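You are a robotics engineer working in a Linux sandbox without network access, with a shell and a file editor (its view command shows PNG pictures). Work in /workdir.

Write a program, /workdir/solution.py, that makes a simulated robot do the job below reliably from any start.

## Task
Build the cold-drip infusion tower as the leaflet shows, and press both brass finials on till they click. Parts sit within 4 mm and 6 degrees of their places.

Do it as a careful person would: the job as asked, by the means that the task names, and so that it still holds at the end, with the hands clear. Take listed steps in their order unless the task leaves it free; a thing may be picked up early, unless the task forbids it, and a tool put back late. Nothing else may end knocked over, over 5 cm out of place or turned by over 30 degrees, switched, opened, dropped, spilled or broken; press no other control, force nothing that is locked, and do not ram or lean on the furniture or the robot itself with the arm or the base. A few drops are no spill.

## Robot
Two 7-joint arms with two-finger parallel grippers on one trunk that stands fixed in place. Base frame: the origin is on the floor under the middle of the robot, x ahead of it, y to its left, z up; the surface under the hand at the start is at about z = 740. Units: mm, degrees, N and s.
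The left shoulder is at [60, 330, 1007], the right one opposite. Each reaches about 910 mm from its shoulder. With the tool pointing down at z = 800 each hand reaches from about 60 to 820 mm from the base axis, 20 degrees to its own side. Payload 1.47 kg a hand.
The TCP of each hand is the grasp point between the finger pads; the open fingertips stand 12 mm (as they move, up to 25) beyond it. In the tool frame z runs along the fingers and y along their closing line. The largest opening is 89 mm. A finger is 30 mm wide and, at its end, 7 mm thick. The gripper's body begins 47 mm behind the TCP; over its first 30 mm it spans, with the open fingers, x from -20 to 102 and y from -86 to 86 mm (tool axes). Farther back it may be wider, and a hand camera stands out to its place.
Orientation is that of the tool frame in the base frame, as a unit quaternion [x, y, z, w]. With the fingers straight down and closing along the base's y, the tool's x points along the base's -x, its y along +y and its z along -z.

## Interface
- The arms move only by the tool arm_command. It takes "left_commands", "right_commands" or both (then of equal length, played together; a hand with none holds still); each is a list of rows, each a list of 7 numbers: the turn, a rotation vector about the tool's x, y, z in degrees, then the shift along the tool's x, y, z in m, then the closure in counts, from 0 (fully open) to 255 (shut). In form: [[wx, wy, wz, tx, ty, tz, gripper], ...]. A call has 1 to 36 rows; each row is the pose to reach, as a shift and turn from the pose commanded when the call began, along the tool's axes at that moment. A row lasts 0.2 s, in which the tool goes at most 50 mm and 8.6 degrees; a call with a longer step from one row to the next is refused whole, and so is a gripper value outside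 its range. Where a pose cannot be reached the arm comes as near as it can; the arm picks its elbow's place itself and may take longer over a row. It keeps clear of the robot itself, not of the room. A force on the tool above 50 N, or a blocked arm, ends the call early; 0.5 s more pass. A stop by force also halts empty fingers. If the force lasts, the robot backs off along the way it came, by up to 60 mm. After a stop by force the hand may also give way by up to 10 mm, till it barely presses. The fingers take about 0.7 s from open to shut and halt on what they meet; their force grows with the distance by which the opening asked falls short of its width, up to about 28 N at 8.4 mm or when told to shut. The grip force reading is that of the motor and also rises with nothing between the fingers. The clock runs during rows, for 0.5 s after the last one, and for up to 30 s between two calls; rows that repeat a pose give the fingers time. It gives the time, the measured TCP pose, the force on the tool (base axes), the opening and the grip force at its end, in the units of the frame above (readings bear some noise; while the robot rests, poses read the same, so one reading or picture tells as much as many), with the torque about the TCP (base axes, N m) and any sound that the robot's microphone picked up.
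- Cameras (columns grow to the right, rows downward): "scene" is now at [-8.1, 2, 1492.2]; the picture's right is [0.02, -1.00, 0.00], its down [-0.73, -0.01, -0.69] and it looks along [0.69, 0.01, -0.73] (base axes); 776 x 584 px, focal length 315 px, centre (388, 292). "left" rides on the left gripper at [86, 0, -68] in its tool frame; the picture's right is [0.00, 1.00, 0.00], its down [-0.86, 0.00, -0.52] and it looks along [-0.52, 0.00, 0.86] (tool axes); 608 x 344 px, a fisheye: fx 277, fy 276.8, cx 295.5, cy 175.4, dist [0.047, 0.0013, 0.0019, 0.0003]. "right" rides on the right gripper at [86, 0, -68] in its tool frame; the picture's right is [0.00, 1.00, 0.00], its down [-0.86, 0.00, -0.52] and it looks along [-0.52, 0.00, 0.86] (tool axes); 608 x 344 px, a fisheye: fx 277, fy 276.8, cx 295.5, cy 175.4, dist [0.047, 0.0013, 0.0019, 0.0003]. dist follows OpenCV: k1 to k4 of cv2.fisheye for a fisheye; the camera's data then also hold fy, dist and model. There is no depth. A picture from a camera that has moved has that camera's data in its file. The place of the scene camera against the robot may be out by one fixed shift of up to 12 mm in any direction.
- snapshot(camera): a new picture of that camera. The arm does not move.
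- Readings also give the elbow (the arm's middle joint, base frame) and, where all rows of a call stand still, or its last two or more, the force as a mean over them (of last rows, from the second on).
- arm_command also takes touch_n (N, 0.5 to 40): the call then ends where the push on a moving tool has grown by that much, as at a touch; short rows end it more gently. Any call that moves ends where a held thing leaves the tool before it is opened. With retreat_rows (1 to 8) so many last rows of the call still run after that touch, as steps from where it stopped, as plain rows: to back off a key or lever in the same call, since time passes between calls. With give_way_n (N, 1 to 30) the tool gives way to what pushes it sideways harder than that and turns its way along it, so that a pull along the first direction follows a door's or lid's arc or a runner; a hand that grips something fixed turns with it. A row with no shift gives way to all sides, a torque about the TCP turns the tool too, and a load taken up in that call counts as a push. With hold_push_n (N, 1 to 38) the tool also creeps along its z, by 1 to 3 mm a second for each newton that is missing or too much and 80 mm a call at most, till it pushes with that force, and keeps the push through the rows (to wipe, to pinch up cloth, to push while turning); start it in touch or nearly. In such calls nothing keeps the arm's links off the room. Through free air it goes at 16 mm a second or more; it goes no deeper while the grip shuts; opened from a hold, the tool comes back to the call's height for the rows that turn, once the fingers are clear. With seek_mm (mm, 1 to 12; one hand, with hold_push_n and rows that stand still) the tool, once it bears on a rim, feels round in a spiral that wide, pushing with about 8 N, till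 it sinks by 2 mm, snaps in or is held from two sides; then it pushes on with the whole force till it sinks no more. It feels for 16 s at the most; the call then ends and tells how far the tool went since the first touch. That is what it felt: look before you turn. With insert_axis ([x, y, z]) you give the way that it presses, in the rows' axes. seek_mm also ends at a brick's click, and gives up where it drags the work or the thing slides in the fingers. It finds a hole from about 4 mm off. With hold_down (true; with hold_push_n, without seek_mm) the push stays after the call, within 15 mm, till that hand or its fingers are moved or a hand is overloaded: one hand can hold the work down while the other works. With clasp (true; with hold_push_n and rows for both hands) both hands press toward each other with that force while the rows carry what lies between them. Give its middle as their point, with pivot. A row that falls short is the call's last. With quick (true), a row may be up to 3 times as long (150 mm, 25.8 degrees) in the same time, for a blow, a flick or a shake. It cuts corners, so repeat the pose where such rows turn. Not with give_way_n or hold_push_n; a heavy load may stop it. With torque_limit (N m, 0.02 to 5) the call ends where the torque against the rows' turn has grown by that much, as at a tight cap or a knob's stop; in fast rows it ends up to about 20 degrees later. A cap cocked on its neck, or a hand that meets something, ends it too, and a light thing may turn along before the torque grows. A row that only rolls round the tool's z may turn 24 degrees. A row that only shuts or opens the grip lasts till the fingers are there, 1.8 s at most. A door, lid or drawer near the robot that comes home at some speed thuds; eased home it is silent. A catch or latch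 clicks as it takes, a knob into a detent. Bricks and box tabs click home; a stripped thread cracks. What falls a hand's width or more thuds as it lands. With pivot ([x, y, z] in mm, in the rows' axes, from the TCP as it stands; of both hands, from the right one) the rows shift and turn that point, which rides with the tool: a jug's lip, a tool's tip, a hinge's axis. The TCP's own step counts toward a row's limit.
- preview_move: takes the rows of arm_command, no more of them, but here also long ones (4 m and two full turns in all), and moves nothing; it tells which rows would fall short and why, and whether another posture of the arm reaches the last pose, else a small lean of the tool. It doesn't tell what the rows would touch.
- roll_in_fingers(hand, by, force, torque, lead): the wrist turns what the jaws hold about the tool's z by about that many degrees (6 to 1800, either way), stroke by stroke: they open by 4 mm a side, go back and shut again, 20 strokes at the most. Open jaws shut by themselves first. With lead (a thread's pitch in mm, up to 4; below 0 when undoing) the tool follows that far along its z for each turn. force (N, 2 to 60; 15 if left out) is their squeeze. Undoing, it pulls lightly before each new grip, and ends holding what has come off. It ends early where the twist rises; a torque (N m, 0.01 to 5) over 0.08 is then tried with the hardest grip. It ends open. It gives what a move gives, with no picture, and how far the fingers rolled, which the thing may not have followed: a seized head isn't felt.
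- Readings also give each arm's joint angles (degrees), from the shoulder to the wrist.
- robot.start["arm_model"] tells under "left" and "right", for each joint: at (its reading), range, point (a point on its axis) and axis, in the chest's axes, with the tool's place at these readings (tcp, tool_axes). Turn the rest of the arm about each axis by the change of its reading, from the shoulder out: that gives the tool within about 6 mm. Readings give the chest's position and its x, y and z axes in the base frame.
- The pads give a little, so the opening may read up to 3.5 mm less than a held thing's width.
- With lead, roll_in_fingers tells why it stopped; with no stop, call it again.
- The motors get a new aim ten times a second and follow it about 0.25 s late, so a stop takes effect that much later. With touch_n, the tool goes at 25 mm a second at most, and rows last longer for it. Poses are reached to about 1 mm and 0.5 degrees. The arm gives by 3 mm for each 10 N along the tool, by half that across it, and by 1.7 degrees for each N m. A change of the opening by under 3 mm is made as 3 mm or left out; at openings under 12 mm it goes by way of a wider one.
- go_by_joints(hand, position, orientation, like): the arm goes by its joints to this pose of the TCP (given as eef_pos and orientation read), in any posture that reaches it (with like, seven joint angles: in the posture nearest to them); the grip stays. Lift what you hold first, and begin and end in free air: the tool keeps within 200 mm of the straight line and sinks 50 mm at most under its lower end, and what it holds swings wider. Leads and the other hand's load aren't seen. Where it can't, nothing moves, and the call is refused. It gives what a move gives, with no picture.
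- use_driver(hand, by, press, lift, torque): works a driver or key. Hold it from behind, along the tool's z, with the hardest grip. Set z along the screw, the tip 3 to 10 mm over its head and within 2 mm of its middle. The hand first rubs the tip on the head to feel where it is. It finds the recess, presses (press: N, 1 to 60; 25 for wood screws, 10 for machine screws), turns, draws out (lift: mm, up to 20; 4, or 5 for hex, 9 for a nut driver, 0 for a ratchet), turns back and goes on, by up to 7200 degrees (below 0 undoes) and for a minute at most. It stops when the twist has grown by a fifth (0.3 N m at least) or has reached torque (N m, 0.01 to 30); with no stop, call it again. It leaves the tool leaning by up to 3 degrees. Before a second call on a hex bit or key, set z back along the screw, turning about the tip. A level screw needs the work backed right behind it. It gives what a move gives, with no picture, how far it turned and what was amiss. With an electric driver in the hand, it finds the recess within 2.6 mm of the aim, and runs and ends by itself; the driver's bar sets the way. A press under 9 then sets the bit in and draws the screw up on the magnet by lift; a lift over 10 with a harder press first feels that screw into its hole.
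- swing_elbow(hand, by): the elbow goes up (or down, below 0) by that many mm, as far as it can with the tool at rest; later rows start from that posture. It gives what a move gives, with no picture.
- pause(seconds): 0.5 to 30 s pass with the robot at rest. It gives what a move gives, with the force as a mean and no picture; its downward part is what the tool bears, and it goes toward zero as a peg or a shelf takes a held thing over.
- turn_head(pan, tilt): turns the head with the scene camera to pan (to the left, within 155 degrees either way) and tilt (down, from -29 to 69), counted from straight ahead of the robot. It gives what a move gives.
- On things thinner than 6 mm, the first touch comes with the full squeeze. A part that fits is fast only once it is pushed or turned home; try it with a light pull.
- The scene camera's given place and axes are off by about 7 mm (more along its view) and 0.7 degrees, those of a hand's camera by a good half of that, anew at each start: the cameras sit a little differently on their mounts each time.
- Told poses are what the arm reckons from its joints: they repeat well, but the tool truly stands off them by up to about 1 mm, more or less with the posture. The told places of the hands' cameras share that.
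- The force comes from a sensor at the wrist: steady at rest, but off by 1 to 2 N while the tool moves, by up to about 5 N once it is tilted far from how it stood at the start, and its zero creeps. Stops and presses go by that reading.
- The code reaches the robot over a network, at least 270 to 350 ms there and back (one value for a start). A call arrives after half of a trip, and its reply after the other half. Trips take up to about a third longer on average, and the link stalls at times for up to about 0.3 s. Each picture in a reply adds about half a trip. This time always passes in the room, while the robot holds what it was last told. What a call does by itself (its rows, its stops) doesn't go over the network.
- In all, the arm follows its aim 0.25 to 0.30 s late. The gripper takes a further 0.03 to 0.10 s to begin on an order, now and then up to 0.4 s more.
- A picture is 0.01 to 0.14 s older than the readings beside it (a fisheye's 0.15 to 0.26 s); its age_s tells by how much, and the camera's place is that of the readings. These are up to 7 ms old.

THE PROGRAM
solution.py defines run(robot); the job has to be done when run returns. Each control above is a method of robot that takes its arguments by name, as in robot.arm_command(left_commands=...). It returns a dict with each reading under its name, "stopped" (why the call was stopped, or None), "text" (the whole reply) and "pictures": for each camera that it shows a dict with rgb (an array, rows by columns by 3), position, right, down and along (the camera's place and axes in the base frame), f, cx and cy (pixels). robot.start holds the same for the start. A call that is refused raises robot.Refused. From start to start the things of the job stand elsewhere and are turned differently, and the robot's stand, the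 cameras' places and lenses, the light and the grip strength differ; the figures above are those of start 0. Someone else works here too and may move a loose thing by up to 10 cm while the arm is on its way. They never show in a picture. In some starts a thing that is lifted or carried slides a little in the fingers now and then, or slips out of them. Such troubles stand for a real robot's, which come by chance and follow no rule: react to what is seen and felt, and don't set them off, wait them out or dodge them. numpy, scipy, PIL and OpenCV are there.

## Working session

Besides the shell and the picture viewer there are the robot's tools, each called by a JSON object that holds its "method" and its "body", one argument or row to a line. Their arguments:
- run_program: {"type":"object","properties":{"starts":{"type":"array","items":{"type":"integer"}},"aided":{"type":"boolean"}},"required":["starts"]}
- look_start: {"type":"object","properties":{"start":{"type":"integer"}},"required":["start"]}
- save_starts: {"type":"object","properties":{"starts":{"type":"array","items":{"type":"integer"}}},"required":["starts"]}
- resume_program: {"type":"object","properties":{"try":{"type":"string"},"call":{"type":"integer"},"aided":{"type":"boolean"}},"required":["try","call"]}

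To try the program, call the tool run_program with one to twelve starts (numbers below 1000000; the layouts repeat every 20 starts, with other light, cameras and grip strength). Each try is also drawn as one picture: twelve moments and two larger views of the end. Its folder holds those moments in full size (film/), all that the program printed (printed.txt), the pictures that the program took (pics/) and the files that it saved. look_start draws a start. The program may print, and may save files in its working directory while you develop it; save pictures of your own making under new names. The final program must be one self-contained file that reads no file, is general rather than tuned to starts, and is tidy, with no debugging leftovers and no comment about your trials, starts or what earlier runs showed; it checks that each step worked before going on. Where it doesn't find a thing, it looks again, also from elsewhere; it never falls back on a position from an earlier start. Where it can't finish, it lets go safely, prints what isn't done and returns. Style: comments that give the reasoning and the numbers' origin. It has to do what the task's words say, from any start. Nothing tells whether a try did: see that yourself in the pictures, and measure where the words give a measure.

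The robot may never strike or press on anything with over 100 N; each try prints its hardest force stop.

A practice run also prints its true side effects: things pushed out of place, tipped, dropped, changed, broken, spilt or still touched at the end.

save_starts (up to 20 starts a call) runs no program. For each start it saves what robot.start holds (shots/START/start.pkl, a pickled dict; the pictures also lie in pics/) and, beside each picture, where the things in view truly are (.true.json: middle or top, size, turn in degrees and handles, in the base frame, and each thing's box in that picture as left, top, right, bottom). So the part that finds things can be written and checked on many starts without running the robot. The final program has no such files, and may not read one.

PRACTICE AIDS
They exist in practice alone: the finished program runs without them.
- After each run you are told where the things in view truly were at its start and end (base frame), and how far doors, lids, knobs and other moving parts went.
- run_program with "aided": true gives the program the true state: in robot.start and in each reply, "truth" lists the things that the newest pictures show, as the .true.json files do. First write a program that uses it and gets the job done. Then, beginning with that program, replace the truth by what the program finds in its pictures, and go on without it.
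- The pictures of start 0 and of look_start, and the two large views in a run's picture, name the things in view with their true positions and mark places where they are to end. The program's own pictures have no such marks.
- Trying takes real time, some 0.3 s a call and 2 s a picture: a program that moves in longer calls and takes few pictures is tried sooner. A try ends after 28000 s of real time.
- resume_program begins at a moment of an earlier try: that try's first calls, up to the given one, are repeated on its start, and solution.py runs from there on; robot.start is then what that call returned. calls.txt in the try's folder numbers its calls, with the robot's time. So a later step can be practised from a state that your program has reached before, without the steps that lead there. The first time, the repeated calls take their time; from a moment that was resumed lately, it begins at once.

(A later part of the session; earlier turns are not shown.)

View /workdir/v/a.png

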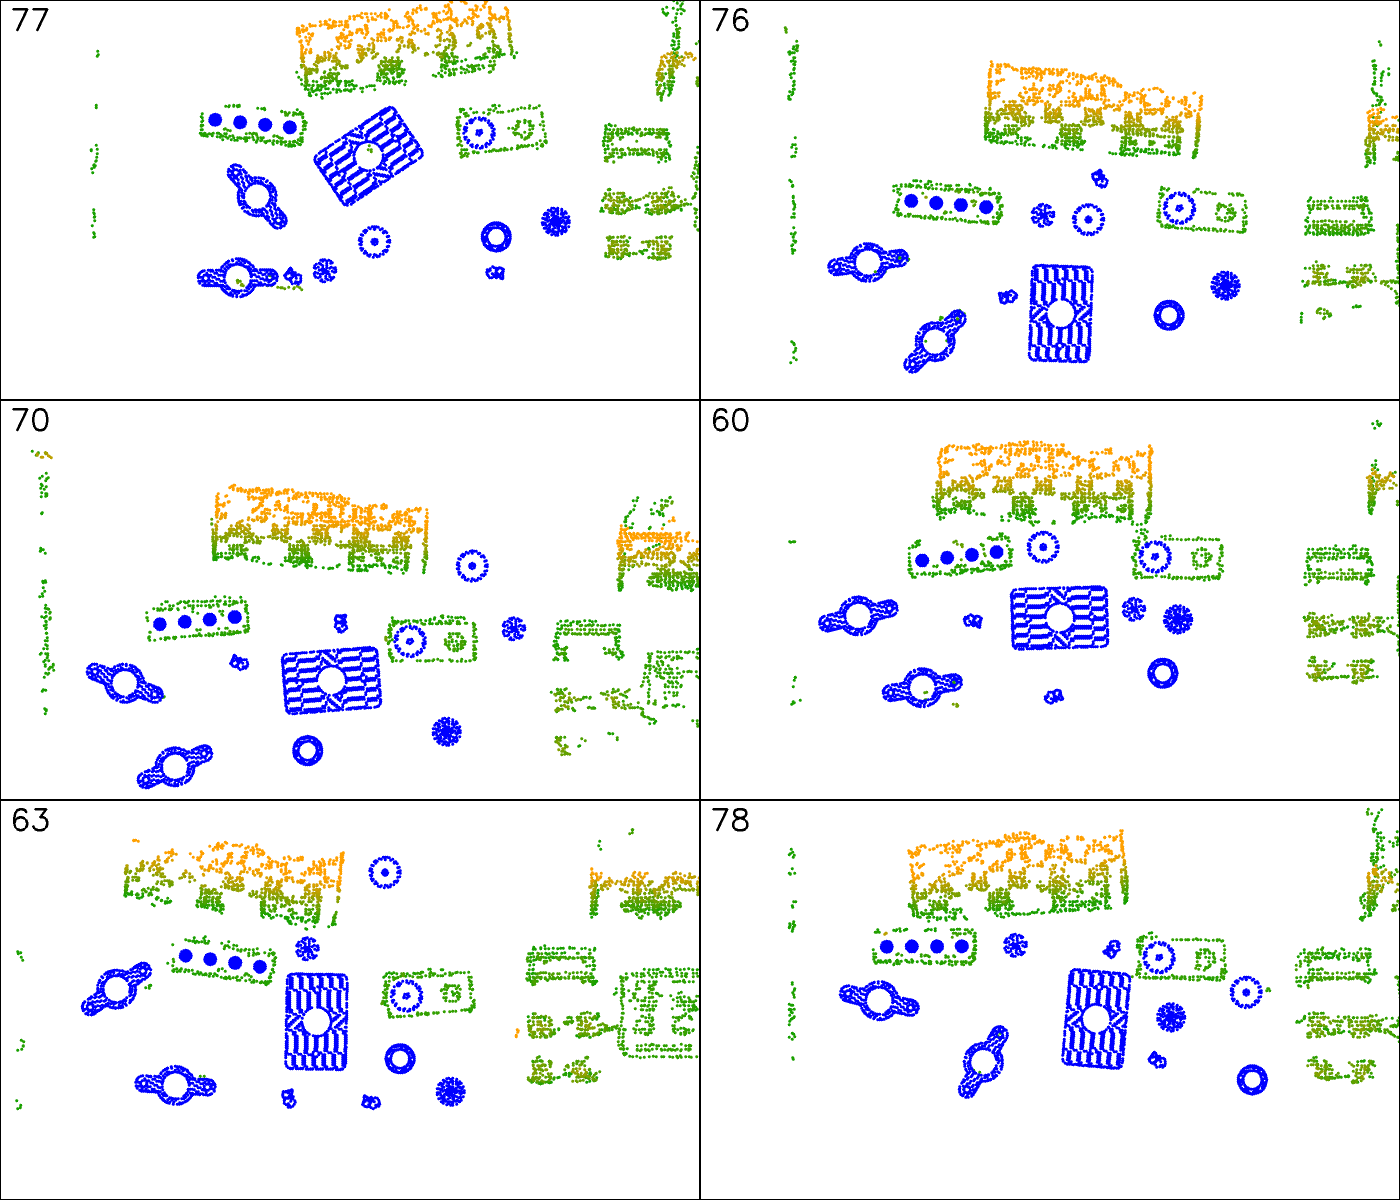

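```bash
cd /workdir && cat src/a_base.py src/b_arm.py src/c_shapes.py
```

```text
"""Builds the cold-drip infusion tower.

The hand cameras survey the table and are calibrated on the tower's base. Each
part is then found by its colours, measured by its edges, picked up with a grasp
that suits both ends of its way, measured again in the fingers, set down by feel
and checked. Units: mm, degrees, N. Poses are 4x4 matrices in the base frame.
"""
import copy
import itertools
from collections import namedtuple

import cv2
import numpy as np
from scipy import ndimage
from scipy.sparse.csgraph import dijkstra
from scipy.spatial import cKDTree
from scipy.spatial.transform import Rotation

TABLE = 740.0  # height of the work surface, from the task
X, Y, Z = np.eye(3)
SIDE = {"left": 1, "right": -1}  # sign of y on each hand's own side


class Trouble(Exception):
    """A step went wrong in a way that a new look and a new attempt may mend."""


# ------------------------------------------------------------------ geometry

def shift(vector):
    pose = np.eye(4)
    pose[:3, 3] = vector
    return pose


def turn(vector):
    """Rotation about the origin by a rotation vector in degrees."""
    pose = np.eye(4)
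    pose[:3, :3] = cv2.Rodrigues(np.radians(np.asarray(vector, float)))[0]
    return pose


def apply(pose, points):
    """Points carried by a pose; a stack of poses gives a stack of point sets."""
    return points @ np.swapaxes(pose[..., :3, :3], -1, -2) + pose[..., None, :3, 3]


def inverse(pose):
    return np.linalg.inv(pose)


def norm(vectors):
    return np.linalg.norm(vectors, axis=-1)


def unit(vectors):
    return vectors / np.maximum(norm(vectors), 1e-9)[..., None]


def angle(a, b):
    return np.degrees(np.arccos(np.clip(np.sum(unit(a) * unit(b), axis=-1), -1, 1)))


def difference(a, b):
    """Pose b as seen from pose a: rotation vector in degrees, and shift."""
    step = inverse(a) @ b
    return Rotation.from_matrix(step[..., :3, :3]).as_rotvec(degrees=True), step[..., :3, 3]


def tool_pose(position, yaw, tilt=0.0):
    """Fingers down with the camera towards `yaw`, their tips swung `tilt` to that side."""
    return shift(position) @ turn(yaw * Z) @ turn(-tilt * Y) @ turn(180 * X)


def thin_out(points, cell):
    """Indices of one point in each cube of the given size."""
    return np.unique(np.round(points / cell), axis=0, return_index=True)[1]


def upright_along(axis):
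    """The least rotation that takes the z axis to the given direction."""
    return turn(unit(np.cross(Z, axis) + 1e-8 * X) * angle(Z, axis))


# ------------------------------------------------------------------ the arms

def fingertip(width):
    """How far the fingertips stand beyond the TCP.

    The fingers swing on 55 mm links; this gives the task's 12 mm when they are
    open and about 25 mm when they are nearly shut.
    """
    return np.sqrt(55 ** 2 - (width / 2 - 9) ** 2) - 30


def hand_spheres(width):
    """Spheres (x, y, z, radius) in the tool frame that cover a hand at this opening."""
    tip, half = fingertip(width), width / 2
    # A finger is 30 wide, 7 thick at its end and 13.5 behind that; its links bulge 41 out.
    finger = [(x, half + 3.5, tip - 3.5, 4) for x in (-11.5, -4, 4, 11.5)]
    finger += [(x, half + 7, tip - back, 7) for x in (-9, 0, 9) for back in (14, 25, 36)]
    finger += [(x, half + out, tip - back, r) for x in (-6, 6) for out, back, r in ((14, 48, 14), (26, 64, 16))]
    finger += [(0, half / 2 + 26, -72, 22)]
    body = [(0, -22, -72, 25), (0, 0, -72, 25), (0, 22, -72, 25), (0, -12, -108, 39), (0, 12, -108, 39),
            (0, 0, -145, 45), (0, 0, -190, 50), (97, 0, -68, 31), (62, 0, -98, 24)]
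    return np.array([(x, s * y, z, r) for x, y, z, r in finger for s in (1, -1)] + body)


class Arm:
    """One arm: its kinematics, from the robot's own model, and its movements."""

    # Joint bounds for planning. The third joint is held so that the elbow leans a little
    # inwards, away from any wall. The others stay clear of their stops, and of the straight
    # elbow and wrist, where rows could only be followed by a swing of the elbow.
    LOW = np.array([-120, -75, 10, 38, -140, 8, -160])
    HIGH = np.array([120, 100, 10, 165, 140, 150, 160])

    def __init__(self, robot, name):
        self.robot, self.name = robot, name
        self.reading = robot.start
        self.closure = 0
        self.load = None  # the part in the fingers,
        self.hold, self.grip = None, None  # how it is held, and its pose in the tool frame
        self.pulled = None  # the way in which its weight pulled when it was lifted, in the tool frame
        self.bumped = False  # whether it has met something since then
        self.clicks = 0  # how many have been heard during this arm's moves
        self.doubts = []  # postures at which something went wrong, to be shunned in the next attempt
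        model = robot.start["arm_model"][name]
        chest = shift(robot.start["chest position"])
        chest[:3, :3] = np.transpose(robot.start["chest axes"])
        self.zero = np.array(model["at"], float)
        self.pivots = apply(chest, np.array(model["point"], float))
        self.axes = unit(np.array(model["axis"]) @ chest[:3, :3].T)
        tool = shift(model["tcp"])
        tool[:3, :3] = Rotation.from_matrix(np.transpose(model["tool_axes"])).as_matrix()
        self.tool = chest @ tool

    def read(self, what):
        return np.array(self.reading[f"{self.name}_{what}"], float)

    @property
    def pose(self):
        pose = shift(self.read("eef_pos"))
        pose[:3, :3] = Rotation.from_quat(self.read("orientation")).as_matrix()
        return pose

    @property
    def joints(self):
        return self.read("joint angles")

    @property
    def width(self):
        return float(self.read("width"))

    def forward(self, joints):
        """Tool poses, and each joint's pivot and axis, for rows of joint angles."""
        angles = np.radians(np.atleast_2d(joints) - self.zero)
        chain = np.tile(np.eye(4), (len(angles), 1, 1))
        pivots, axes = [], []
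        for pivot, axis, a in zip(self.pivots, self.axes, angles.T):
            pivots.append(chain[:, :3, :3] @ pivot + chain[:, :3, 3])
            axes.append(chain[:, :3, :3] @ axis)
            cross = np.zeros((4, 4))
            cross[:3, :3] = np.cross(np.eye(3), axis)
            cross[:3, 3] = np.cross(pivot, axis)
            chain = chain @ (np.eye(4) + np.sin(a)[:, None, None] * cross
                             + (1 - np.cos(a))[:, None, None] * (cross @ cross))
        return chain @ self.tool, np.stack(pivots, 1), np.stack(axes, 1)

    def solve(self, poses, seeds=None):
        """Joint angles for a stack of tool poses, and which of them are reached."""
        if seeds is None:
            # Arm turned towards the wrist, and the hand rolled to its heading.
            wrist = poses[:, :3, 3] - 200 * poses[:, :3, 2] - self.pivots[0]
            azimuth = np.degrees(np.arctan2(wrist[:, 1], wrist[:, 0]))
            heading = np.degrees(np.arctan2(poses[:, 1, 0] + poses[:, 0, 1], poses[:, 0, 0] - poses[:, 1, 1]))
            sign = np.sign(self.axes[0, 2])
            seeds = np.tile([0.0, 5, 0, 105, 0, 70, 0], (len(poses), 1))
            seeds[:, 0] = sign * azimuth
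            seeds[:, 6] = sign * ((azimuth - heading + 180) % 360 - 180)
        joints = np.clip(np.broadcast_to(seeds, (len(poses), 7)), self.LOW, self.HIGH)
        miss = np.full(len(poses), np.inf)
        for _ in range(40):
            busy = miss > 0.2
            if not busy.any():
                break
            tool, pivots, axes = self.forward(joints[busy])
            spin = Rotation.from_matrix(poses[busy, :3, :3] @ np.swapaxes(tool[:, :3, :3], 1, 2))
            # A turn counts as the shift that it gives at the end of a 200 mm lever.
            error = np.hstack([poses[busy, :3, 3] - tool[:, :3, 3], 200 * spin.as_rotvec()])
            rates = np.concatenate([np.cross(axes, tool[:, None, :3, 3] - pivots), 200 * axes], 2)
            rates[:, 2] = 0
            damped = np.swapaxes(rates, 1, 2) @ rates + 60 * np.eye(6)
            step = np.degrees(rates @ np.linalg.solve(damped, error[..., None]))[..., 0]
            step *= 25 / np.maximum(abs(step).max(1, keepdims=True), 25)
            joints[busy] = np.clip(joints[busy] + step, self.LOW, self.HIGH)
            miss[busy] = norm(error)
        return joints, miss < 1

    def link_spheres(self, joints):
        """Centres and radii of spheres round the wrist, the forearm and the elbow.

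        The joint housings stand out sideways, 115 mm at the elbow.
        """
        tool, pivots, _ = self.forward(joints)
        elbow, wrist = pivots[:, 3], pivots[:, 5]
        centres = [tool[:, :3, 3] - 240 * tool[:, :3, 2]]
        centres += [wrist + (elbow - wrist) * k for k in (0, 0.25, 0.5, 0.75, 1)]
        return np.stack(centres, 1), np.array([65.0, 75, 75, 85, 105, 120])

    def take(self, reply, touch=False):
        """Keeps a call's readings, and returns whether it ended at a touch that was asked for."""
        self.reading = reply
        sounds = reply["text"].partition("heard")[2].partition("\n")[0]
        self.clicks += "snap" in sounds or "click" in sounds
        if self.load and self.width < 3:
            name, self.load.pose, self.load = self.load.shape.name, None, None
            raise Trouble(f"the {name} has slipped out of the fingers")
        self.bumped |= bool(reply["stopped"])
        if reply["stopped"] and not touch:
            if self.load:
                self.take(self.robot.pause(seconds=1), touch=True)  # if the load is gone, the fingers shut meanwhile
            raise Trouble(f"the {self.name} arm was {reply['stopped']}")
        return bool(reply["stopped"])

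    def command(self, poses, **options):
        """Sends tool poses as rows."""
        turns, shifts = difference(self.pose, np.array(poses))
        rows = [[*w, *(t / 1000), self.closure] for w, t in zip(turns.tolist(), shifts)]
        return self.take(self.robot.arm_command(**{f"{self.name}_commands": rows}, **options), "touch_n" in options)

    def line(self, goal, step=12.0, **options):
        """Moves straight to a pose, `step` mm a row, and lets the tool settle there."""
        start = self.pose
        spin, move = difference(start, goal)
        count = int(min(33, np.ceil(max(norm(move) / step, norm(spin) / 5, 1e-6))))
        poses = [start @ shift(move * k) @ turn(spin * k) for k in np.arange(1, count + 1) / count]
        return self.command(poses + [goal], **options)

    def swing(self, joints, pose=None, splits=3):
        """Goes to a posture by the joints, each turning evenly from where it stands."""
        poses = self.forward(np.linspace(self.joints, joints, 20))[0]
        pose, points = poses[-1] if pose is None else pose, poses[:, :3, 3]
        # The robot refuses a move that bows out by 200 mm or dips by 50; its halves do less.
        bow = norm(np.cross(points - points[0], unit(points[-1] - points[0]))).max()
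        dip = points[[0, -1], 2].min() - points[:, 2].min()
        halve = splits and (bow > 160 or dip > 35)
        try:
            if not halve:
                self.take(self.robot.go_by_joints(
                    hand=self.name, position=pose[:3, 3].tolist(), like=joints.tolist(),
                    orientation=Rotation.from_matrix(pose[:3, :3]).as_quat().tolist()))
        except self.robot.Refused as refusal:
            if not splits:
                raise Trouble(f"the {self.name} arm would not move: {refusal}") from None
            halve = True
        if halve:
            self.swing((self.joints + joints) / 2, None, splits - 1)
            self.swing(joints, pose, splits - 1)
        if norm(self.pose[:3, 3] - pose[:3, 3]) > 10:
            raise Trouble(f"the {self.name} arm did not arrive")

    def set_width(self, width):
        """Opens or shuts the fingers; the 255 counts span the 89 mm evenly."""
        self.closure = int(np.clip(round((89 - width) / 89 * 255), 0, 255))
        self.command([self.pose] * 3)

# ------------------------------------------------------------------ the parts' shapes
# Each shape is a few simple pieces round the z axis, with z = 0 at its foot. A piece
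# tells what lies inside it, which edges it shows to an eye, and points on its skin.

def ring(radius, z, spacing):
    """Points on a circle round the z axis, and their tangents."""
    a = np.linspace(0, 2 * np.pi, max(8, int(2 * np.pi * radius / spacing)), endpoint=False)
    return (np.column_stack([radius * np.cos(a), radius * np.sin(a), np.full(len(a), z)]),
            np.column_stack([-np.sin(a), np.cos(a), 0 * a]))


class Round:
    """A cylinder, cone or tube from height z0 to z1."""

    def __init__(self, material, z0, z1, r0, r1=None, bore=0.0, rims=(0, 1)):
        self.material, self.bore, self.rims = material, bore, rims
        self.z, self.r = (z0, z1), (r0, r0 if r1 is None else r1)

    def depth(self, points):
        radius, z = np.hypot(points[..., 0], points[..., 1]), points[..., 2]
        depth = np.minimum(np.interp(z, self.z, self.r) - radius, np.minimum(z - self.z[0], self.z[1] - z))
        return np.minimum(depth, radius - self.bore) if self.bore else depth

    def edges(self, eye, spacing):
        edges, slope = [], (self.r[1] - self.r[0]) / (self.z[1] - self.z[0])
        for end, radius in [(end, r) for end in self.rims for r in (self.r[end], self.bore) if r]:
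            points, tangents = ring(radius, self.z[end], spacing)
            # Of a rim that is seen through glass, only the near side shows.
            shown = np.sum((unit(points * [1, 1, 0]) - slope * Z) * (eye - points), axis=1) > 0
            shown |= self.material != "glass" or (eye[2] > self.z[end]) == end
            edges.append((points[shown], tangents[shown]))
        # The two lines along which the sight grazes the side.
        graze = (self.r[0] + slope * (eye[2] - self.z[0])) / max(np.hypot(eye[0], eye[1]), 1e-6)
        if abs(graze) < 1:
            z = np.arange(self.z[0] + spacing / 2, self.z[1], spacing)
            for a in np.arctan2(eye[1], eye[0]) + np.arccos(graze) * np.array([1, -1]):
                out = np.array([np.cos(a), np.sin(a), 0])
                edges.append((np.outer(np.interp(z, self.z, self.r), out) + np.outer(z, Z),
                              np.tile(unit(slope * out + Z), (len(z), 1))))
        return edges

    def skin(self):
        heights = np.linspace(*self.z, int((self.z[1] - self.z[0]) / 4) + 2)
        rings = [(np.interp(z, self.z, self.r), z) for z in heights]
        if self.material != "glass":
            rings += [(r, z) for z, top in zip(self.z, self.r) for r in np.arange(top - 3, self.bore, -4)]
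        return np.vstack([ring(r, z, 4)[0] for r, z in rings])


class Ball:
    def __init__(self, material, z, radius):
        self.material, self.centre, self.radius = material, z * Z, radius

    def depth(self, points):
        return self.radius - norm(points - self.centre)

    def edges(self, eye, spacing):
        sight = eye - self.centre
        ahead = self.radius ** 2 / norm(sight)
        points, tangents = ring(np.sqrt(max(self.radius ** 2 - ahead ** 2, 1)), ahead, spacing)
        facing = upright_along(sight)[:3, :3]
        return [(points @ facing.T + self.centre, tangents @ facing.T)]

    def skin(self):
        return np.vstack([ring(self.radius * np.sin(a), self.radius * np.cos(a), 4)[0]
                          for a in np.linspace(0.2, np.pi - 0.2, 9)]) + self.centre


class Plate:
    """A flat piece; `inside` gives how far points (x, y) lie within its outline."""

    def __init__(self, material, thickness, inside, rims=(0, 1)):
        self.material, self.thickness, self.inside, self.rims = material, thickness, inside, rims
        grid = np.mgrid[-110.1:110:0.5, -70.1:70:0.5].reshape(2, -1).T
        near = grid[abs(inside(grid)) < 0.25]
        inward = np.column_stack([inside(near + d) - inside(near - d) for d in np.eye(2) / 100])
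        self.outline = np.pad(near - unit(inward) * inside(near)[:, None], ((0, 0), (0, 1)))
        self.tangents = np.cross(Z, np.pad(unit(inward), ((0, 0), (0, 1))))

    def depth(self, points):
        return np.minimum(self.inside(points[..., :2]), np.minimum(points[..., 2], self.thickness - points[..., 2]))

    def edges(self, eye, spacing):
        some = thin_out(self.outline, spacing)
        return [(self.outline[some] + end * self.thickness * Z, self.tangents[some]) for end in self.rims]

    def skin(self):
        face = np.mgrid[-110:110:4.0, -70:70:4.0, 0:1].reshape(3, -1).T
        face = face[self.inside(face[:, :2]) > 0]
        rim = self.outline[thin_out(self.outline, 4)]
        return np.vstack([face, face + self.thickness * Z] + [rim + z * Z for z in np.linspace(0, self.thickness, 4)])


POST_PITCH = 64.0  # from the tower's middle to each post


def slab(xy, length, width, corner):
    beyond = abs(xy) - [length / 2 - corner, width / 2 - corner]
    return corner - norm(np.maximum(beyond, 0)) - np.minimum(beyond.max(-1), 0)


def holes(xy, middle, post):
    return np.minimum(norm(xy) - middle, norm(abs(xy) - [POST_PITCH, 0]) - post)


class Shape:
    """`racked` is the foot's height in its holder; `tilts` are the ways it can lie on the table."""

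    def __init__(self, name, pieces, tilts=(0,), racked=None):
        self.name, self.pieces, self.tilts, self.racked = name, pieces, tilts, racked
        skins = [piece.skin() for piece in pieces]
        self.skin = np.vstack(skins)
        self.materials = np.concatenate([[p.material] * len(s) for p, s in zip(pieces, skins)])
        self.height = self.skin[:, 2].max()
        self.centre = self.height / 2 * Z
        self.size = norm(self.skin - self.centre).max()
        self.flat = isinstance(pieces[0], Plate)
        self.glassy = "glass" in self.materials
        box = np.mgrid[tuple(slice(low, high, 3.5) for low, high in zip(self.skin.min(0), self.skin.max(0)))]
        self.core = box.reshape(3, -1).T[self.depth(box.reshape(3, -1).T) > 1]

    def resting_poses(self, astray=False):
        """Each way it can rest, with its centre over the origin.

        A part that has gone astray leans on something, or lies on the base or a holder.
        """
        poses = [] if self.racked is None or astray else [shift((TABLE + self.racked) * Z)]
        ways = [(tilt, 28 * astray) for tilt in self.tilts]
        if astray:
            ways += [(tilt, 0) for tilt in ((10, 20, 35) if self.flat else range(15, 180, 15))]
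        for tilt, floor in ways:
            pose = turn(tilt * Y) @ shift(-self.centre)
            pose = shift((TABLE + floor - apply(pose, self.skin)[:, 2].min()) * Z) @ pose
            # Headings lie so close that no end of it is more than about 8 mm out.
            span = 360 if tilt % 180 else 180 if self.flat else 1
            poses += [turn(yaw * Z) @ pose for yaw in range(0, span, 10 if self.size > 60 else 20)]
        return poses

    def depth(self, points):
        return np.max([piece.depth(points) for piece in self.pieces], axis=0)

    def hides(self, points):
        """Which points lie inside an opaque piece."""
        inside = np.zeros(points.shape[:-1], bool)
        near = norm(points - self.centre) < self.size
        for piece in self.pieces:
            if piece.material != "glass":
                inside[near] |= piece.depth(points[near]) > 0.15
        return inside


def post_head(shoulder, top):
    """A post's upper end: the collar that carries a shelf, and the chamfered pin."""
    return [Round("dark", shoulder - 16, shoulder - 12, 9.2, 10.9, rims=()),
            Round("dark", shoulder - 12, shoulder, 10.8, rims=(1,)),
            Round("brass", shoulder, top - 1.5, 6), Round("brass", top - 1.5, top, 6, 4.7, rims=(1,))]


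# The sizes were measured on the parts. Rims that show no clear edge are left out.
BASE = Shape("base", [
    Plate("red", 26, lambda xy: np.minimum(slab(xy, 190, 120, 12), holes(xy, 29.3, 6.3)), rims=(1,))])
SHELF = Shape("ring shelf", [
    Plate("red", 12, lambda xy: np.minimum(np.maximum(slab(xy, 159, 31, 15.5), 38 - norm(xy)), holes(xy, 27, 6.5)))])
LONG_POST = Shape("long post", [
    Round("brass", 0, 16, 6, rims=()), Round("dark", 16, 28, 10.8, rims=(0,)), Round("dark", 28, 32, 10.6, 9, rims=()),
    Round("dark", 32, 122, 9, rims=()), *post_head(138, 165)], tilts=(90,), racked=10)
SHORT_POST = Shape("short post", [
    Round("brass", 0, 18, 10.9), Round("dark", 18, 21, 10.8, 9, rims=()), Round("dark", 21, 56, 9, rims=()),
    *post_head(72, 95)], tilts=(0, 90), racked=14)
FINIAL = Shape("finial", [
    Round("brass", 0, 0.5, 10.7, bore=6.5, rims=(0,)), Round("brass", 0.5, 13.5, 10.7, rims=(1,)),
    Ball("brass", 21.8, 11.45)], tilts=(0, 89))
FLASK = Shape("catch flask", [
    Round("glass", 0, 1, 27, 28.2, rims=()), Round("glass", 1, 37, 28.2, rims=(0,)),
    Round("glass", 5.7, 6.7, 25.2, rims=(0,)),  # its inner floor, the brightest edge in a shadow
    Round("glass", 37, 54, 28.2, 18.8, rims=()), Round("glass", 54, 62, 18.8, rims=()),
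    Round("glass", 62, 65.7, 19, 20.7, rims=(1,))], tilts=(0, 90, 180))
CHAMBER = Shape("infusion chamber", [
    Round("glass", 0, 14, 3.5, 6, rims=()), Round("glass", 14, 96, 25.9, rims=(1,)),
    Round("brass", 72, 77, 30.5, bore=26)], tilts=(85, 98, 180), racked=20)
RESERVOIR = Shape("drip reservoir", [
    Round("valve", 0, 25.5, 5.4, rims=(1,)), Round("glass", 25.5, 89.5, 25.8, rims=(1,)),
    Round("brass", 47.3, 52.6, 30.3, bore=25.8)], tilts=(0, 77, 98, 180))
FILTER = Shape("steel filter", [
    Round("steel", 0, 5, 22), Round("steel", 5, 73, 2.1, rims=()), Round("black", 73, 84.5, 6.8),
    Round("black", 84.5, 86, 6.8, 5.3, rims=())], tilts=(0, 100))
LID = Shape("wooden lid", [
    Round("red", 0, 7, 21.5), Round("red", 7, 12, 27.3), Round("dark", 12, 25.5, 7, 9.3, rims=()),
    Round("dark", 25.5, 27.3, 9.3, 8.4, rims=(1,))], tilts=(0, 140, 180))


class Thing:
    """A part and where it is believed to be; the pose is None while it is lost."""

    def __init__(self, shape, pose=None, astray=False):
        self.shape, self.pose, self.astray = shape, pose, astray
        self.slides = 0  # how often it has slid in the fingers

    @property
    def centre(self):
        return apply(self.pose, self.shape.centre)[0]

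    @property
    def top(self):
        return apply(self.pose, self.shape.height * Z)[0]

    @property
    def skin(self):
        return apply(self.pose, self.shape.skin)

    def depth(self, points):
        return self.shape.depth(apply(inverse(self.pose), points))

    def overlaps(self, other):
        """Whether the two would have to share some room."""
        return (norm(self.centre - other.centre) < self.shape.size + other.shape.size
                and any((a.depth(apply(b.pose, b.shape.core)) > 0).mean() > 0.04 for a, b in ((self, other), (other, self))))

    @property
    def lean(self):
        return angle(self.pose[:3, 2], Z)
```

```bash
cd /workdir && cat src/h_job.py | head -250
```

```text
# ------------------------------------------------------------------ the job

# Costs of plans: an easy one has a deep grip and room to spare; beyond the tight
# one the fingers would pass within a millimetre or two of something.
EASY, TIGHT = 200, 300
MOST_TROUBLES = 12
MOST_TROUBLES = 6  # dev


def survey_poses(side):
    """Tool poses that look over the table from above all that stands on it.

    The first two and the last three are 80 mm apart, for stereo. They face many ways,
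    which is what shows how the camera sits.
    """
    return [tool_pose([400, 70 * side, 1090], -170 * side, -12), tool_pose([400, -10 * side, 1090], -170 * side, -12),
            tool_pose([560, 60 * side, 1080], -90 * side, 10), tool_pose([520, 120 * side, 1080], 50 * side),
            *(tool_pose([x, y * side, 1070], 0, 30) for x, y in ((560, 220), (560, 300), (480, 300)))]


def pick_chain(tool):
    """Tool poses to look from, to grasp at, and to lift to: out of any holder."""
    return [tool @ shift(-BACK_OFF * Z), tool, shift(45 * Z) @ tool]


def place_chain(seat, spin, grip):
    """Tool poses to look from, to enter from, to let go at, and to draw back to."""
    tool = seat.pose @ turn(spin * Z) @ inverse(grip)
    over = shift((seat.depth + 5) * Z) @ tool
    # From a little way back the part does not hide its seat from the camera.
    return [shift(18 * Z + 30 * unit(np.cross(tool[:3, 1], Z))) @ over, over, tool, tool @ shift(-BACK_OFF * Z)]


def plan_place(room, seat, hold, grip):
    """The best cost, spin about the part's own axis, and first posture for a part held like this."""
    spins = (0, 180) if seat.shape.flat else range(0, 360, 15)
    chains = np.array([place_chain(seat, spin, grip) for spin in spins])
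    postures, costs = rate_moves(room, chains, hold.release)
    return costs.min(), spins[costs.argmin()], postures[costs.argmin()]


Plan = namedtuple("Plan", "cost arm part angles posture goal")


def plan_pick(room, goal, part):
    """The best plan for this room's arm to bring a part to a seat or a spot."""
    hold, angles = hold_for(part), grasp_angles(part)
    grasps = np.array([hold.grasp(part.pose, *pair) for pair in angles])
    postures, costs = rate_moves(room, np.array([pick_chain(part.pose @ grasp) for grasp in grasps]), hold.approach)
    spheres = hand_spheres(hold.approach)
    costs[(part.shape.depth(apply(grasps, spheres[:, :3])) + spheres[:, 3]).max(1) > 0] = np.inf
    placing = {}
    for k in np.flatnonzero(np.isfinite(costs)):
        yaw, tilt = angles[k]
        key = (yaw if part.shape.flat else 0, tilt)
        if key not in placing:
            # With the camera far under the hand, it sees the seat too flatly and comes near the tower.
            blind = tilt < -45 and isinstance(goal, Seat)
            placing[key] = np.inf if blind else plan_place(room, goal, hold, inverse(grasps[k]))[0]
        # Upright hands grip and see best.
        lean = sum(angle((pose @ grasps[k])[:3, 2], -Z) for pose in (part.pose, goal.pose)) + (20 if tilt < 0 else 0)
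        costs[k] += placing[key] + 0.4 * lean + 20 * hold.shallowness(grasps[k])
        costs[k] += 50 * (part.shape.glassy and abs(tilt - 46) < 12)  # it would be seen from its open end
    return Plan(costs.min(), room.arm, part, angles[costs.argmin()], postures[costs.argmin()], goal)


class Builder:
    # Where to try next when a part will not go in, in mm along and across the camera's
    # sight. The chamfers catch about 2 mm, and the pictures tell least along the sight.
    NUDGES = [(0, 0), (0, 0), (2, 0), (-2, 0), (0, 2), (0, -2), (3.5, 0), (-3.5, 0)]

    def __init__(self, robot):
        self.robot, self.scene = robot, Scene()
        self.arms = [Arm(robot, name) for name in SIDE]
        self.cameras = {name: Camera() for name in SIDE}
        self.surveys = 0
        self.origin = None  # the spot from which the held part was taken
        self.foreseen = []  # the finials whose later way has been thought through

    # ---- looking and moving

    def other(self, arm):
        return self.arms[arm is self.arms[0]]

    def room(self, arm):
        other = self.other(arm)
        return Room(arm, other, other.joints, self.scene.points(arm.load), self.scene.wall)

    def planned_room(self, arm, scene, part):
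        """The room for handling a part, once the other arm rests."""
        other = self.other(arm)
        return Room(arm, other, REST, scene.points(part), scene.wall)

    def look(self, arm):
        if arm.load:
            arm.load.pose = arm.pose @ arm.grip
        picture = self.robot.snapshot(camera=arm.name)["pictures"][arm.name]
        return View(picture, self.cameras[arm.name], arm.pose, arm.width)

    def travel(self, arm, joints, pose=None):
        """Goes through free air to a posture, with whatever the hand holds."""
        spheres = hand_spheres(arm.width)
        if arm.load:
            load = apply(arm.grip, arm.load.shape.skin[thin_out(arm.load.shape.skin, 10)])
            spheres = np.vstack([spheres, np.column_stack([load, np.full(len(load), 2)])])
        arm.doubts.append(joints)
        *stops, _ = self.room(arm).route(joints, spheres)
        for stop in stops:
            arm.swing(stop)
        arm.swing(joints, pose)
        arm.doubts.pop()

    def rest(self, arm):
        if abs(arm.joints - REST).max() > 5:
            self.travel(arm, REST)

    def sweep(self, arm):
        """Pictures of the table from this hand; each new survey takes them from other places."""
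        top = self.scene.points()[:, 2].max(initial=0) if self.scene.base else 0
        aside = 45 * turn(137 * self.surveys * Z)[:3, 0] * (self.surveys > 0)
        views = []
        self.rest(self.other(arm))
        for pose in survey_poses(SIDE[arm.name]):
            pose = shift(aside + np.clip(top - 1010, 0, 40) * Z) @ pose
            posture, reached = arm.solve(pose[None])
            if reached[0] and self.room(arm).arm_gaps(posture)[0] > 5:
                self.travel(arm, posture[0], pose)
                views.append(self.look(arm))
        learn_cast(views)
        return views

    def survey(self):
        for arm in self.arms:
            if arm.closure:
                self.rest(arm)
                arm.set_width(89)
        sweeps = [self.sweep(arm) for arm in self.arms]
        self.surveys += 1
        self.scene.update(sweeps)

    # ---- taking a part

    def best_plan(self, scene, goal, parts):
        plans = [plan_pick(self.planned_room(arm, scene, part), goal, part) for part in parts for arm in self.arms]
        return min(plans, key=lambda plan: plan.cost)

    def detour(self, scene, direct):
        """A plan that sets the part down where its way in this scene is easier; else the direct one."""
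        part, best = direct.part, (direct.cost, direct)
        before = part.pose
        for spots in itertools.islice(self.scene.spots(part), 8):
            for spot in spots:
                part.pose = spot.pose
                onward = self.best_plan(scene, direct.goal, [part]).cost
                part.pose = before
                if onward < best[0] - 20:
                    # The harder of the two ways counts, and a little more for there being two.
                    plan = self.best_plan(self.scene, spot, [part])
                    best = min(best, (max(onward, plan.cost) + 20, plan), key=lambda pair: pair[0])
            if best[0] < EASY:
                break
        print("SPOT", direct.cost, best[0], best[1].goal.pose[:3, 2:].T)  # dev
        return best[1]

    def make_way(self, direct):
        """A plan that takes away a loose part which hems in the wanted one; else the direct plan."""
        wanted = direct.part.centre
        near = [part for part in self.scene.loose if part.pose is not None and 0 < norm(part.centre - wanted) < 130]
        for part in sorted(near, key=lambda part: norm(part.centre - wanted)):
            standing = shift(part.centre * [-1, -1, 0]) @ part.pose
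            for spot, in itertools.islice(self.scene.spots(part, [standing]), 6):
                if not spot.snug and norm(spot.pose[:3, 3] - wanted) > 160:
                    plan = self.best_plan(self.scene, spot, [part])
                    if plan.cost < TIGHT:
                        return plan
        return direct

    def plan_ahead(self):
        """A plan to move a finial that the tower would shut in, if there is one."""
        future = self.scene.foreseen(FINIAL)
        for part in future.loose:
            if part.shape is FINIAL and len(self.foreseen) < 2 and part not in self.foreseen:
                self.foreseen.append(part)
                plan = self.best_plan(future, future.empty_seats()[0], [part])
                plan = self.detour(future, plan) if plan.cost > EASY else plan
                if isinstance(plan.goal, Spot):
                    return plan
        return None

    def plan(self, seat):
        parts = [part for part in self.scene.loose if part.shape is seat.shape and part.pose is not None]
        if not parts:
            raise Trouble(f"no {seat.shape.name} is to be seen")
        plan = self.best_plan(self.scene, seat, parts)
        if plan.cost > TIGHT:
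            plan = self.detour(self.scene, plan)
        if plan.cost > TIGHT:
            plan = self.make_way(plan)
        if not np.isfinite(plan.cost):
            self.scene.phantoms.append(Thing(seat.shape, plan.part.pose))
            raise Trouble(f"no grasp brings the {seat.shape.name} to its place")
        return plan

    def pick(self, plan):
        """Picks up the plan's part; False if it lies elsewhere than was thought, so that a new plan is needed."""
        _, arm, part, angles, posture, _ = plan
        print("PICK", part.shape.name, arm.name, np.round(plan.cost), np.round(angles), posture.round(), "call", _DEV["n"])  # dev
        hold, before = hold_for(part), Thing(part.shape, part.pose)
        tool = part.pose @ hold.grasp(part.pose, *angles)
        self.rest(self.other(arm))
        arm.set_width(hold.approach)
        self.travel(arm, posture, pick_chain(tool)[0])
        share = locate(part, self.look(arm), self.scene.things(part))
        print("   look", round(share, 2), "moved", part.centre - before.centre, part.astray, dev_err(part))  # dev
        if share < 0.8 * plain(part):
            self.scene.phantoms.append(before)
            raise Trouble(f"the {part.shape.name} is not where it was seen")
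        spin, move = difference(tool, part.pose @ hold.grasp(part.pose, *angles))
        return norm(move) < 6 and norm(spin) < 10 and self.grasp(arm, part, angles)

    def grasp(self, arm, part, angles):
        """Goes in from where the hand has looked, and lifts the part; False if it has been moved."""
        hold, start = hold_for(part), arm.pose
        arm.doubts.append(arm.joints)
        touched = arm.line(part.pose @ hold.grasp(part.pose, *angles), step=5, touch_n=5)
        seen = Thing(part.shape, part.pose)
        spread = np.minimum(resting_spread(part), [2, 2, 2, 1.5, 1.5, 1.5])
        share = fit(seen, [self.look(arm)], spread, self.scene.things(part), reach=6)
        print("   near", round(share, 2), "moved", seen.centre - part.centre, dev_err(seen), touched)  # dev
        if touched or share < 0.7 * plain(part):
            arm.line(start)
            if touched:
                raise Trouble(f"something is in the way of the {part.shape.name}")
            return False
        part.pose = seen.pose
        tool = part.pose @ hold.grasp(part.pose, *angles)
        if norm(tool[:3, 3] - arm.pose[:3, 3]) > 2:
            arm.line(tool, step=2, touch_n=5)
        arm.set_width(0)
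        print("   grip", arm.width, np.concatenate(difference(tool, arm.pose)))  # dev
        if abs(arm.width - hold.width) > 4:
            arm.set_width(hold.approach)
            arm.line(start)
            raise Trouble(f"the fingers did not close on the {part.shape.name}")
        arm.doubts.pop()
        # The jaws centre the part between them and square it to their pads.
        grip = inverse(arm.pose) @ part.pose
        pivot = apply(grip, hold.height * Z)[0]
```

```bash
cd /workdir && cat src/h_job.py | tail -n +251; cat src/z_dev.py
```

```text
        square = turn(np.degrees(np.cross(grip[:3, 2], grip[:3, 2] * [1, 0, 1])))
        arm.load, arm.hold, arm.pulled, arm.bumped = part, hold, unit(-arm.pose[2, :3] * [1, 0, 1]), False
        arm.grip = shift(pivot * [1, 0, 1]) @ square @ shift(-pivot) @ grip
        self.origin = None if part.astray else Spot(part.shape, part.pose)
        return self.lift(arm)

    def lift(self, arm):
        """Lifts what has been gripped. If it slides far, it is put back, to be gripped anew."""
        part, low, rested, grip, width = arm.load, arm.pose, arm.load.pose, arm.grip, arm.width
        arm.line(pick_chain(low)[2], step=10)
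        self.measure_load(arm)
        slid = norm(apply(arm.grip, arm.hold.height * Z) - apply(grip, arm.hold.height * Z))[0]
        part.slides += slid > 6 or abs(arm.width - width) > 2.5
        if slid <= 6 and abs(arm.width - width) <= 2.5 or part.slides > 2:
            return True
        print("   SLID", round(slid, 1), arm.width, width)  # dev
        arm.line(low, step=2, touch_n=4)
        part.pose, arm.load = rested, None
        arm.set_width(arm.hold.approach)
        arm.line(arm.pose @ shift(-BACK_OFF * Z))
        return False

    # ---- setting it down

    def measure_load(self, arm):
        """Finds how the part sits in the fingers; returns the picture, and how well it showed there."""
        view, part = self.look(arm), arm.load
        pads = arm.pose @ shift(apply(arm.grip, arm.hold.height * Z)[0] * [1, 0, 1])
        before = dev_err(part)  # dev
        play = part.shape.height - arm.hold.height + arm.hold.depth
        share = find_slide(part, view, pads, arm.pulled, play, arm.bumped)
        print("   held", round(share, 2), np.concatenate(difference(pads, part.pose @ inverse(arm.grip) @ inverse(view.tool) @ pads)), "before", before, "after", dev_err(part))  # dev
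        arm.grip = inverse(arm.pose) @ part.pose
        return view, share

    def hover(self, arm, seat):
        """Brings the part near its seat and measures both; returns the spin with which it goes in."""
        for _ in range(4):
            cost, spin, posture = plan_place(self.room(arm), seat, arm.hold, arm.grip)
            print("PLACE", np.round(cost), spin, posture.round(), "call", _DEV["n"])  # dev
            if not np.isfinite(cost):
                break
            self.travel(arm, posture, place_chain(seat, spin, arm.grip)[0])
            view, share = self.measure_load(arm)
            if seat.on:
                if share < CHANCE:
                    raise Trouble(f"it does not show how the {seat.shape.name} sits in the fingers")
                self.scene.measure_seat(seat, view)
            turned, move = difference(arm.pose, place_chain(seat, spin, arm.grip)[0])
            if norm(turned) < 5 and norm(move) < 12:
                return spin
        raise Trouble(f"the {seat.shape.name} can't be brought to its place as it is held")

    def lower(self, arm, seat):
        """Lowers the part by feel till it rests on its seat, trying round about if it is caught."""
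        allowed = min(seat.depth / 2, 6)  # a part that is caught on the rim stands twice as high
        for nudge in self.NUDGES:
            spin = self.hover(arm, seat)
            _, over, seated, _ = place_chain(seat, spin, arm.grip)
            sight = unit(np.cross(Z, seated[:3, 1]))
            nudged = shift(nudge[0] * sight + nudge[1] * seated[:3, 1])
            arm.line(nudged @ over, step=10)
            print("   over", nudge, (arm.pose @ arm.grip - nudged @ over @ arm.grip)[:3, 3], dev_tip(self, arm, seat))  # dev
            # Slowly where it enters and where it lands, since a stop takes a quarter second.
            heights = [seat.depth + 5]
            while heights[-1] > -5:
                slow = not 6 < heights[-1] < seat.depth - 3
                heights.append(heights[-1] - (1.3 if slow else min(4.5, heights[-1] - 5)))
            touched = arm.command([shift(height * Z) @ nudged @ seated for height in heights[1:]], touch_n=5)
            short = arm.pose[2, 3] - seated[2, 3]
            print("   down", round(short, 1), touched, arm.read("force"), arm.width, dev_text(arm))  # dev
            if not seat.snug:
                return
            if short > allowed or not touched:
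                # It may have slid in the fingers and be home all the same.
                self.measure_load(arm)
                short = arm.load.pose[2, 3] - seat.pose[2, 3]
                print("   short", round(short, 1))  # dev
            if short < allowed and angle((arm.pose @ arm.grip)[:3, 2], seat.pose[:3, 2]) < 5:
                return
            arm.line(shift((over[2, 3] - arm.pose[2, 3] + 15) * Z) @ arm.pose, step=5)
        arm.doubts.append(arm.joints)
        raise Trouble(f"the {seat.shape.name} does not go into its place")

    def place(self, arm, seat):
        part, clicks = arm.load, arm.clicks
        self.lower(arm, seat)
        part.pose, part.astray, arm.load = seat.pose, False, None
        if seat.on:
            self.scene.loose.remove(part)
            seat.part, seat.filled = part, True
            seat.unclicked, seat.presses = part.shape is FINIAL and arm.clicks == clicks, 0
        arm.set_width(arm.hold.release)
        if part.lean > 45:
            self.robot.pause(seconds=2)  # the fingers, barely open, keep it from rolling away
        arm.line(arm.pose @ shift(-BACK_OFF * Z))
        if not seat.on:
            locate(part, self.look(arm), self.scene.things(part))
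            print("   put", part.centre - apply(seat.pose, part.shape.centre)[0], dev_err(part))  # dev
            return
        seat.checked = self.scene.sits(seat, [self.look(arm)])
        if not seat.checked:
            raise Trouble(f"the {part.shape.name} does not seem to sit in its place")

    def press(self, seat):
        """Presses a finial down with the shut fingertips until it clicks."""
        finial = seat.part

        def tool(yaw, tilt):
            # A hand that has to lean to reach so far presses with the lower edge of its tips.
            return tool_pose(finial.top, yaw, tilt) @ shift([15 * (tilt > 0), 0, -fingertip(0)])

        angles = np.array(list(itertools.product(range(0, 360, 15), range(0, 61, 15))))
        chains = np.array([[shift(40 * Z) @ tool(*pair), tool(*pair)] for pair in angles])
        plans = []
        for arm in self.arms:
            postures, costs = rate_moves(self.planned_room(arm, self.scene, finial), chains, 60)
            k = np.argmin(costs + angles[:, 1])
            plans.append((costs[k] + angles[k, 1], angles[k], postures[k], arm))
        cost, pair, posture, arm = min(plans, key=lambda plan: plan[0])
        print("PRESS", arm.name, np.round(cost), pair, posture.round(), "call", _DEV["n"])  # dev
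        if not np.isfinite(cost):
            raise Trouble("no hand reaches the top of the finial")
        self.rest(self.other(arm))
        arm.set_width(60)  # to see between the fingers
        self.travel(arm, posture, shift(40 * Z) @ tool(*pair))
        view = self.look(arm)
        self.scene.measure_seat(seat, view)
        finial.pose = seat.pose
        share = fit(finial, [view], [0, 0, 0, 1, 1, 0.5], self.scene.things(finial), reach=4)
        print("   finial", round(share, 2), dev_err(finial))  # dev
        if share < 0.6 * plain(finial):
            raise Trouble("the finial is not on its pin")
        arm.set_width(0)
        arm.line(shift(6 * Z) @ tool(*pair), step=10)
        idle, clicks = arm.read("force")[2], arm.clicks
        arm.line(shift(-6 * Z) @ tool(*pair), step=1, touch_n=3)
        start, pushed = arm.pose, np.zeros(3)
        seat.presses += 1
        try:
            for _ in range(25):
                force, drift = arm.read("force")[2] - idle, (arm.pose - start)[:3, 3]
                print("   push", round(force, 1), drift, dev_text(arm))  # dev
                # Push fits take 45 N at most; the finial has only 2 mm to go.
                if arm.clicks > clicks or force > 45 or norm(drift) > 6:
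                    break
                # The arm gives by 3 mm or more for 10 N, and sideways too, which would tip the tower.
                step = -drift * [1, 1, 0] - np.clip(0.3 * (48 - force), 1, 4) * Z
                arm.command([shift(step) @ arm.pose] * 3)
                pushed += step
        finally:
            seat.unclicked = arm.clicks == clicks
            arm.line(shift(-pushed * (not arm.reading["stopped"])) @ arm.pose, step=5)
            arm.line(shift(40 * Z) @ arm.pose)
        if seat.unclicked:
            arm.doubts.append(posture)
            raise Trouble("the finial did not click")

    # ---- all of it

    def let_go(self):
        """Sets down what a hand holds: where it came from, on a free spot, or just as it hangs in the fingers."""
        for arm in self.arms:
            if arm.load:
                room, part = self.room(arm), arm.load
                hanging = tool_pose([0, 0, 0], 0) @ arm.grip
                lowest = min(apply(hanging, part.shape.skin)[:, 2].min(), -fingertip(arm.width))
                spots = itertools.chain([self.origin] if self.origin else [], *self.scene.spots(part),
                                        *self.scene.spots(part, [shift((TABLE - lowest) * Z) @ hanging]))
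                spot = next((spot for spot in spots if plan_place(room, spot, arm.hold, arm.grip)[0] < TIGHT), None)
                self.origin = None  # it gets one attempt only
                if not spot:
                    raise Trouble(f"there is nowhere to set the {part.shape.name} down")
                self.place(arm, spot)

    def work_on(self, seat):
        """Takes one step towards getting this seat done."""
        if seat.part:
            self.press(seat)
        else:
            # The posts are the first parts to stand in the hands' way.
            plan = seat.shape is LONG_POST and self.plan_ahead() or self.plan(seat)
            if self.pick(plan):
                self.place(plan.arm, plan.goal)

    def build(self):
        """Works through the leaflet. After any trouble it frees its hands and surveys anew."""
        troubles, sure = 0, False
        for _ in range(60):  # fifteen steps do if all goes well
            dev_checkpoint(self, sure)  # dev
            try:
                if not sure:
                    self.let_go()
                    self.survey()
                    sure = True
                seat = next((seat for seat in self.scene.seats if seat.pending), None)
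                if seat is None:
                    return
                self.work_on(seat)
                for arm in self.arms:
                    arm.doubts.clear()
            except (Trouble, self.robot.Refused) as trouble:
                print(f"Trouble: {trouble}.")
                troubles, sure = troubles + 1, False
                if troubles == MOST_TROUBLES:
                    return

    def finish(self):
        """Leaves the hands empty and clear, and tells what isn't done."""
        for step in (self.let_go, *(lambda arm=arm: self.rest(arm) for arm in self.arms)):
            try:
                step()
            except Trouble as trouble:
                print(f"Trouble: {trouble}.")
        missing = [seat.shape.name + (" (not clicked)" if seat.part else "") for seat in self.scene.seats
                   if not seat.part or seat.unclicked]
        print("Not done: " + ", ".join(missing) + "." if missing else "The tower is built.")


def run(robot):
    builder = Builder(robot)
    try:
        builder.build()
    finally:
        builder.finish()


# ---- development harness (not part of the final file)
import pickle as _pk, traceback as _tb, time as _tm
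class _Log:
    def __init__(s, robot):
        s._r = robot; s.start = robot.start; s.Refused = robot.Refused; s.calls = []; s.truth = {}
    def __getattr__(s, name):
        def call(**kw):
            try:
                out = getattr(s._r, name)(**kw)
            except s._r.Refused as e:
                s.calls.append((name, kw, 'REFUSED ' + str(e))); print('  [refused]', name, e); raise
            o = dict(out); o['pictures'] = {c: {k: v for k, v in p.items() if k != 'rgb'} for c, p in out.get('pictures', {}).items()}
            s.calls.append((name, kw, o)); _DEV['n'] = len(s.calls)
            for t in out.get('truth') or []: _DEV['truth'].append(dict(t, n=len(s.calls)))
            return out
        return call
_DEV = {'n': 0, 'truth': []}
_print = print; _out = open('dev.txt', 'w', buffering=1)
def print(*a, **k):
    _print(*a, **k, file=_out)
    if str(a[0]).startswith(('Trouble', 'Not done', 'The tower', 'Traceback', 'calls')): _print(*a, **k)
_NAMES = {'base': 'tower base', 'finial': 'brass finial'}
def dev_err(th):
    """estimate minus truth (newest picture that shows such a thing near)"""
    if th.pose is None: return 'LOST'
    c = [t for t in _DEV['truth'] if t['name'] == _NAMES.get(th.shape.name, th.shape.name)]
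    if not c: return ''
    near = [t for t in c if norm(th.centre - t['centre']) < 30]
    t = max(near, key=lambda t: t['n']) if near else min(c, key=lambda t: norm(th.centre - t['centre']))
    s = f"err{(th.centre - t['centre']).round(1)} lean {th.lean:.1f}/{t['tilt']}"
    if th.shape.flat: s += f" dyaw {(np.degrees(np.arctan2(th.pose[1, 0], th.pose[0, 0])) - t['yaw'] + 90) % 180 - 90:.1f}"
    return s + ('' if t['n'] >= _DEV['n'] - 1 else ' (old)')
def dev_text(arm):
    return [l for l in arm.reading['text'].split('\n') if not l.startswith(('left_', 'right_', 'chest', 'head', 'clock', 'stops so', 'left joints', 'right joints')) and 'changed by as much' not in l]
def dev_tip(b, arm, seat):
    return ''
import os as _os
class _P(_pk.Pickler):
    def persistent_id(s, o):
        if isinstance(o, _Log): return 'robot'
        if isinstance(o, (Shape, type)):
            for k, v in globals().items():
                if v is o and (isinstance(o, Shape) or o.__module__ == Shape.__module__): return k
class _U(_pk.Unpickler):
    def persistent_load(s, k): return s.robot if k == 'robot' else globals()[k]
def dev_checkpoint(b, sure):
    keep = [a.reading for a in b.arms]
    for a in b.arms: a.reading = None
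    _P(open(f'ck_{_DEV["n"] + _DEV.get("base", 0):04d}.pkl', 'wb')).dump((b, sure))
    for a, r in zip(b.arms, keep): a.reading = r
_run = run
def run(robot):
    np.set_printoptions(precision=1, suppress=True, linewidth=200)
    log = _Log(robot); t = _tm.process_time()
    try:
        if robot.start['clock'] > 1:
            f = open('/workdir/resume.txt').read().strip(); u = _U(open(f, 'rb')); u.robot = log; b, sure = u.load()
            _DEV['base'] = int(f[-8:-4])
            for a in b.arms: a.reading = robot.start
            if sure:
                real = b.survey
                def once(): del b.survey
                b.survey = once; ck = dev_checkpoint
                globals()['dev_checkpoint'] = lambda b, s: ck(b, s) if 'survey' not in b.__dict__ else 0
            if 'experiment' in globals(): experiment(b)
            else: b.build(); b.finish()
        else:
            _run(log)
    except Exception:
        print(_tb.format_exc())
    finally:
        st = {k: v for k, v in robot.start.items() if k != 'pictures'}
        _pk.dump((st, log.calls), open('log.pkl', 'wb'))
        print('calls', len(log.calls), 'cpu', round(_tm.process_time() - t))
```

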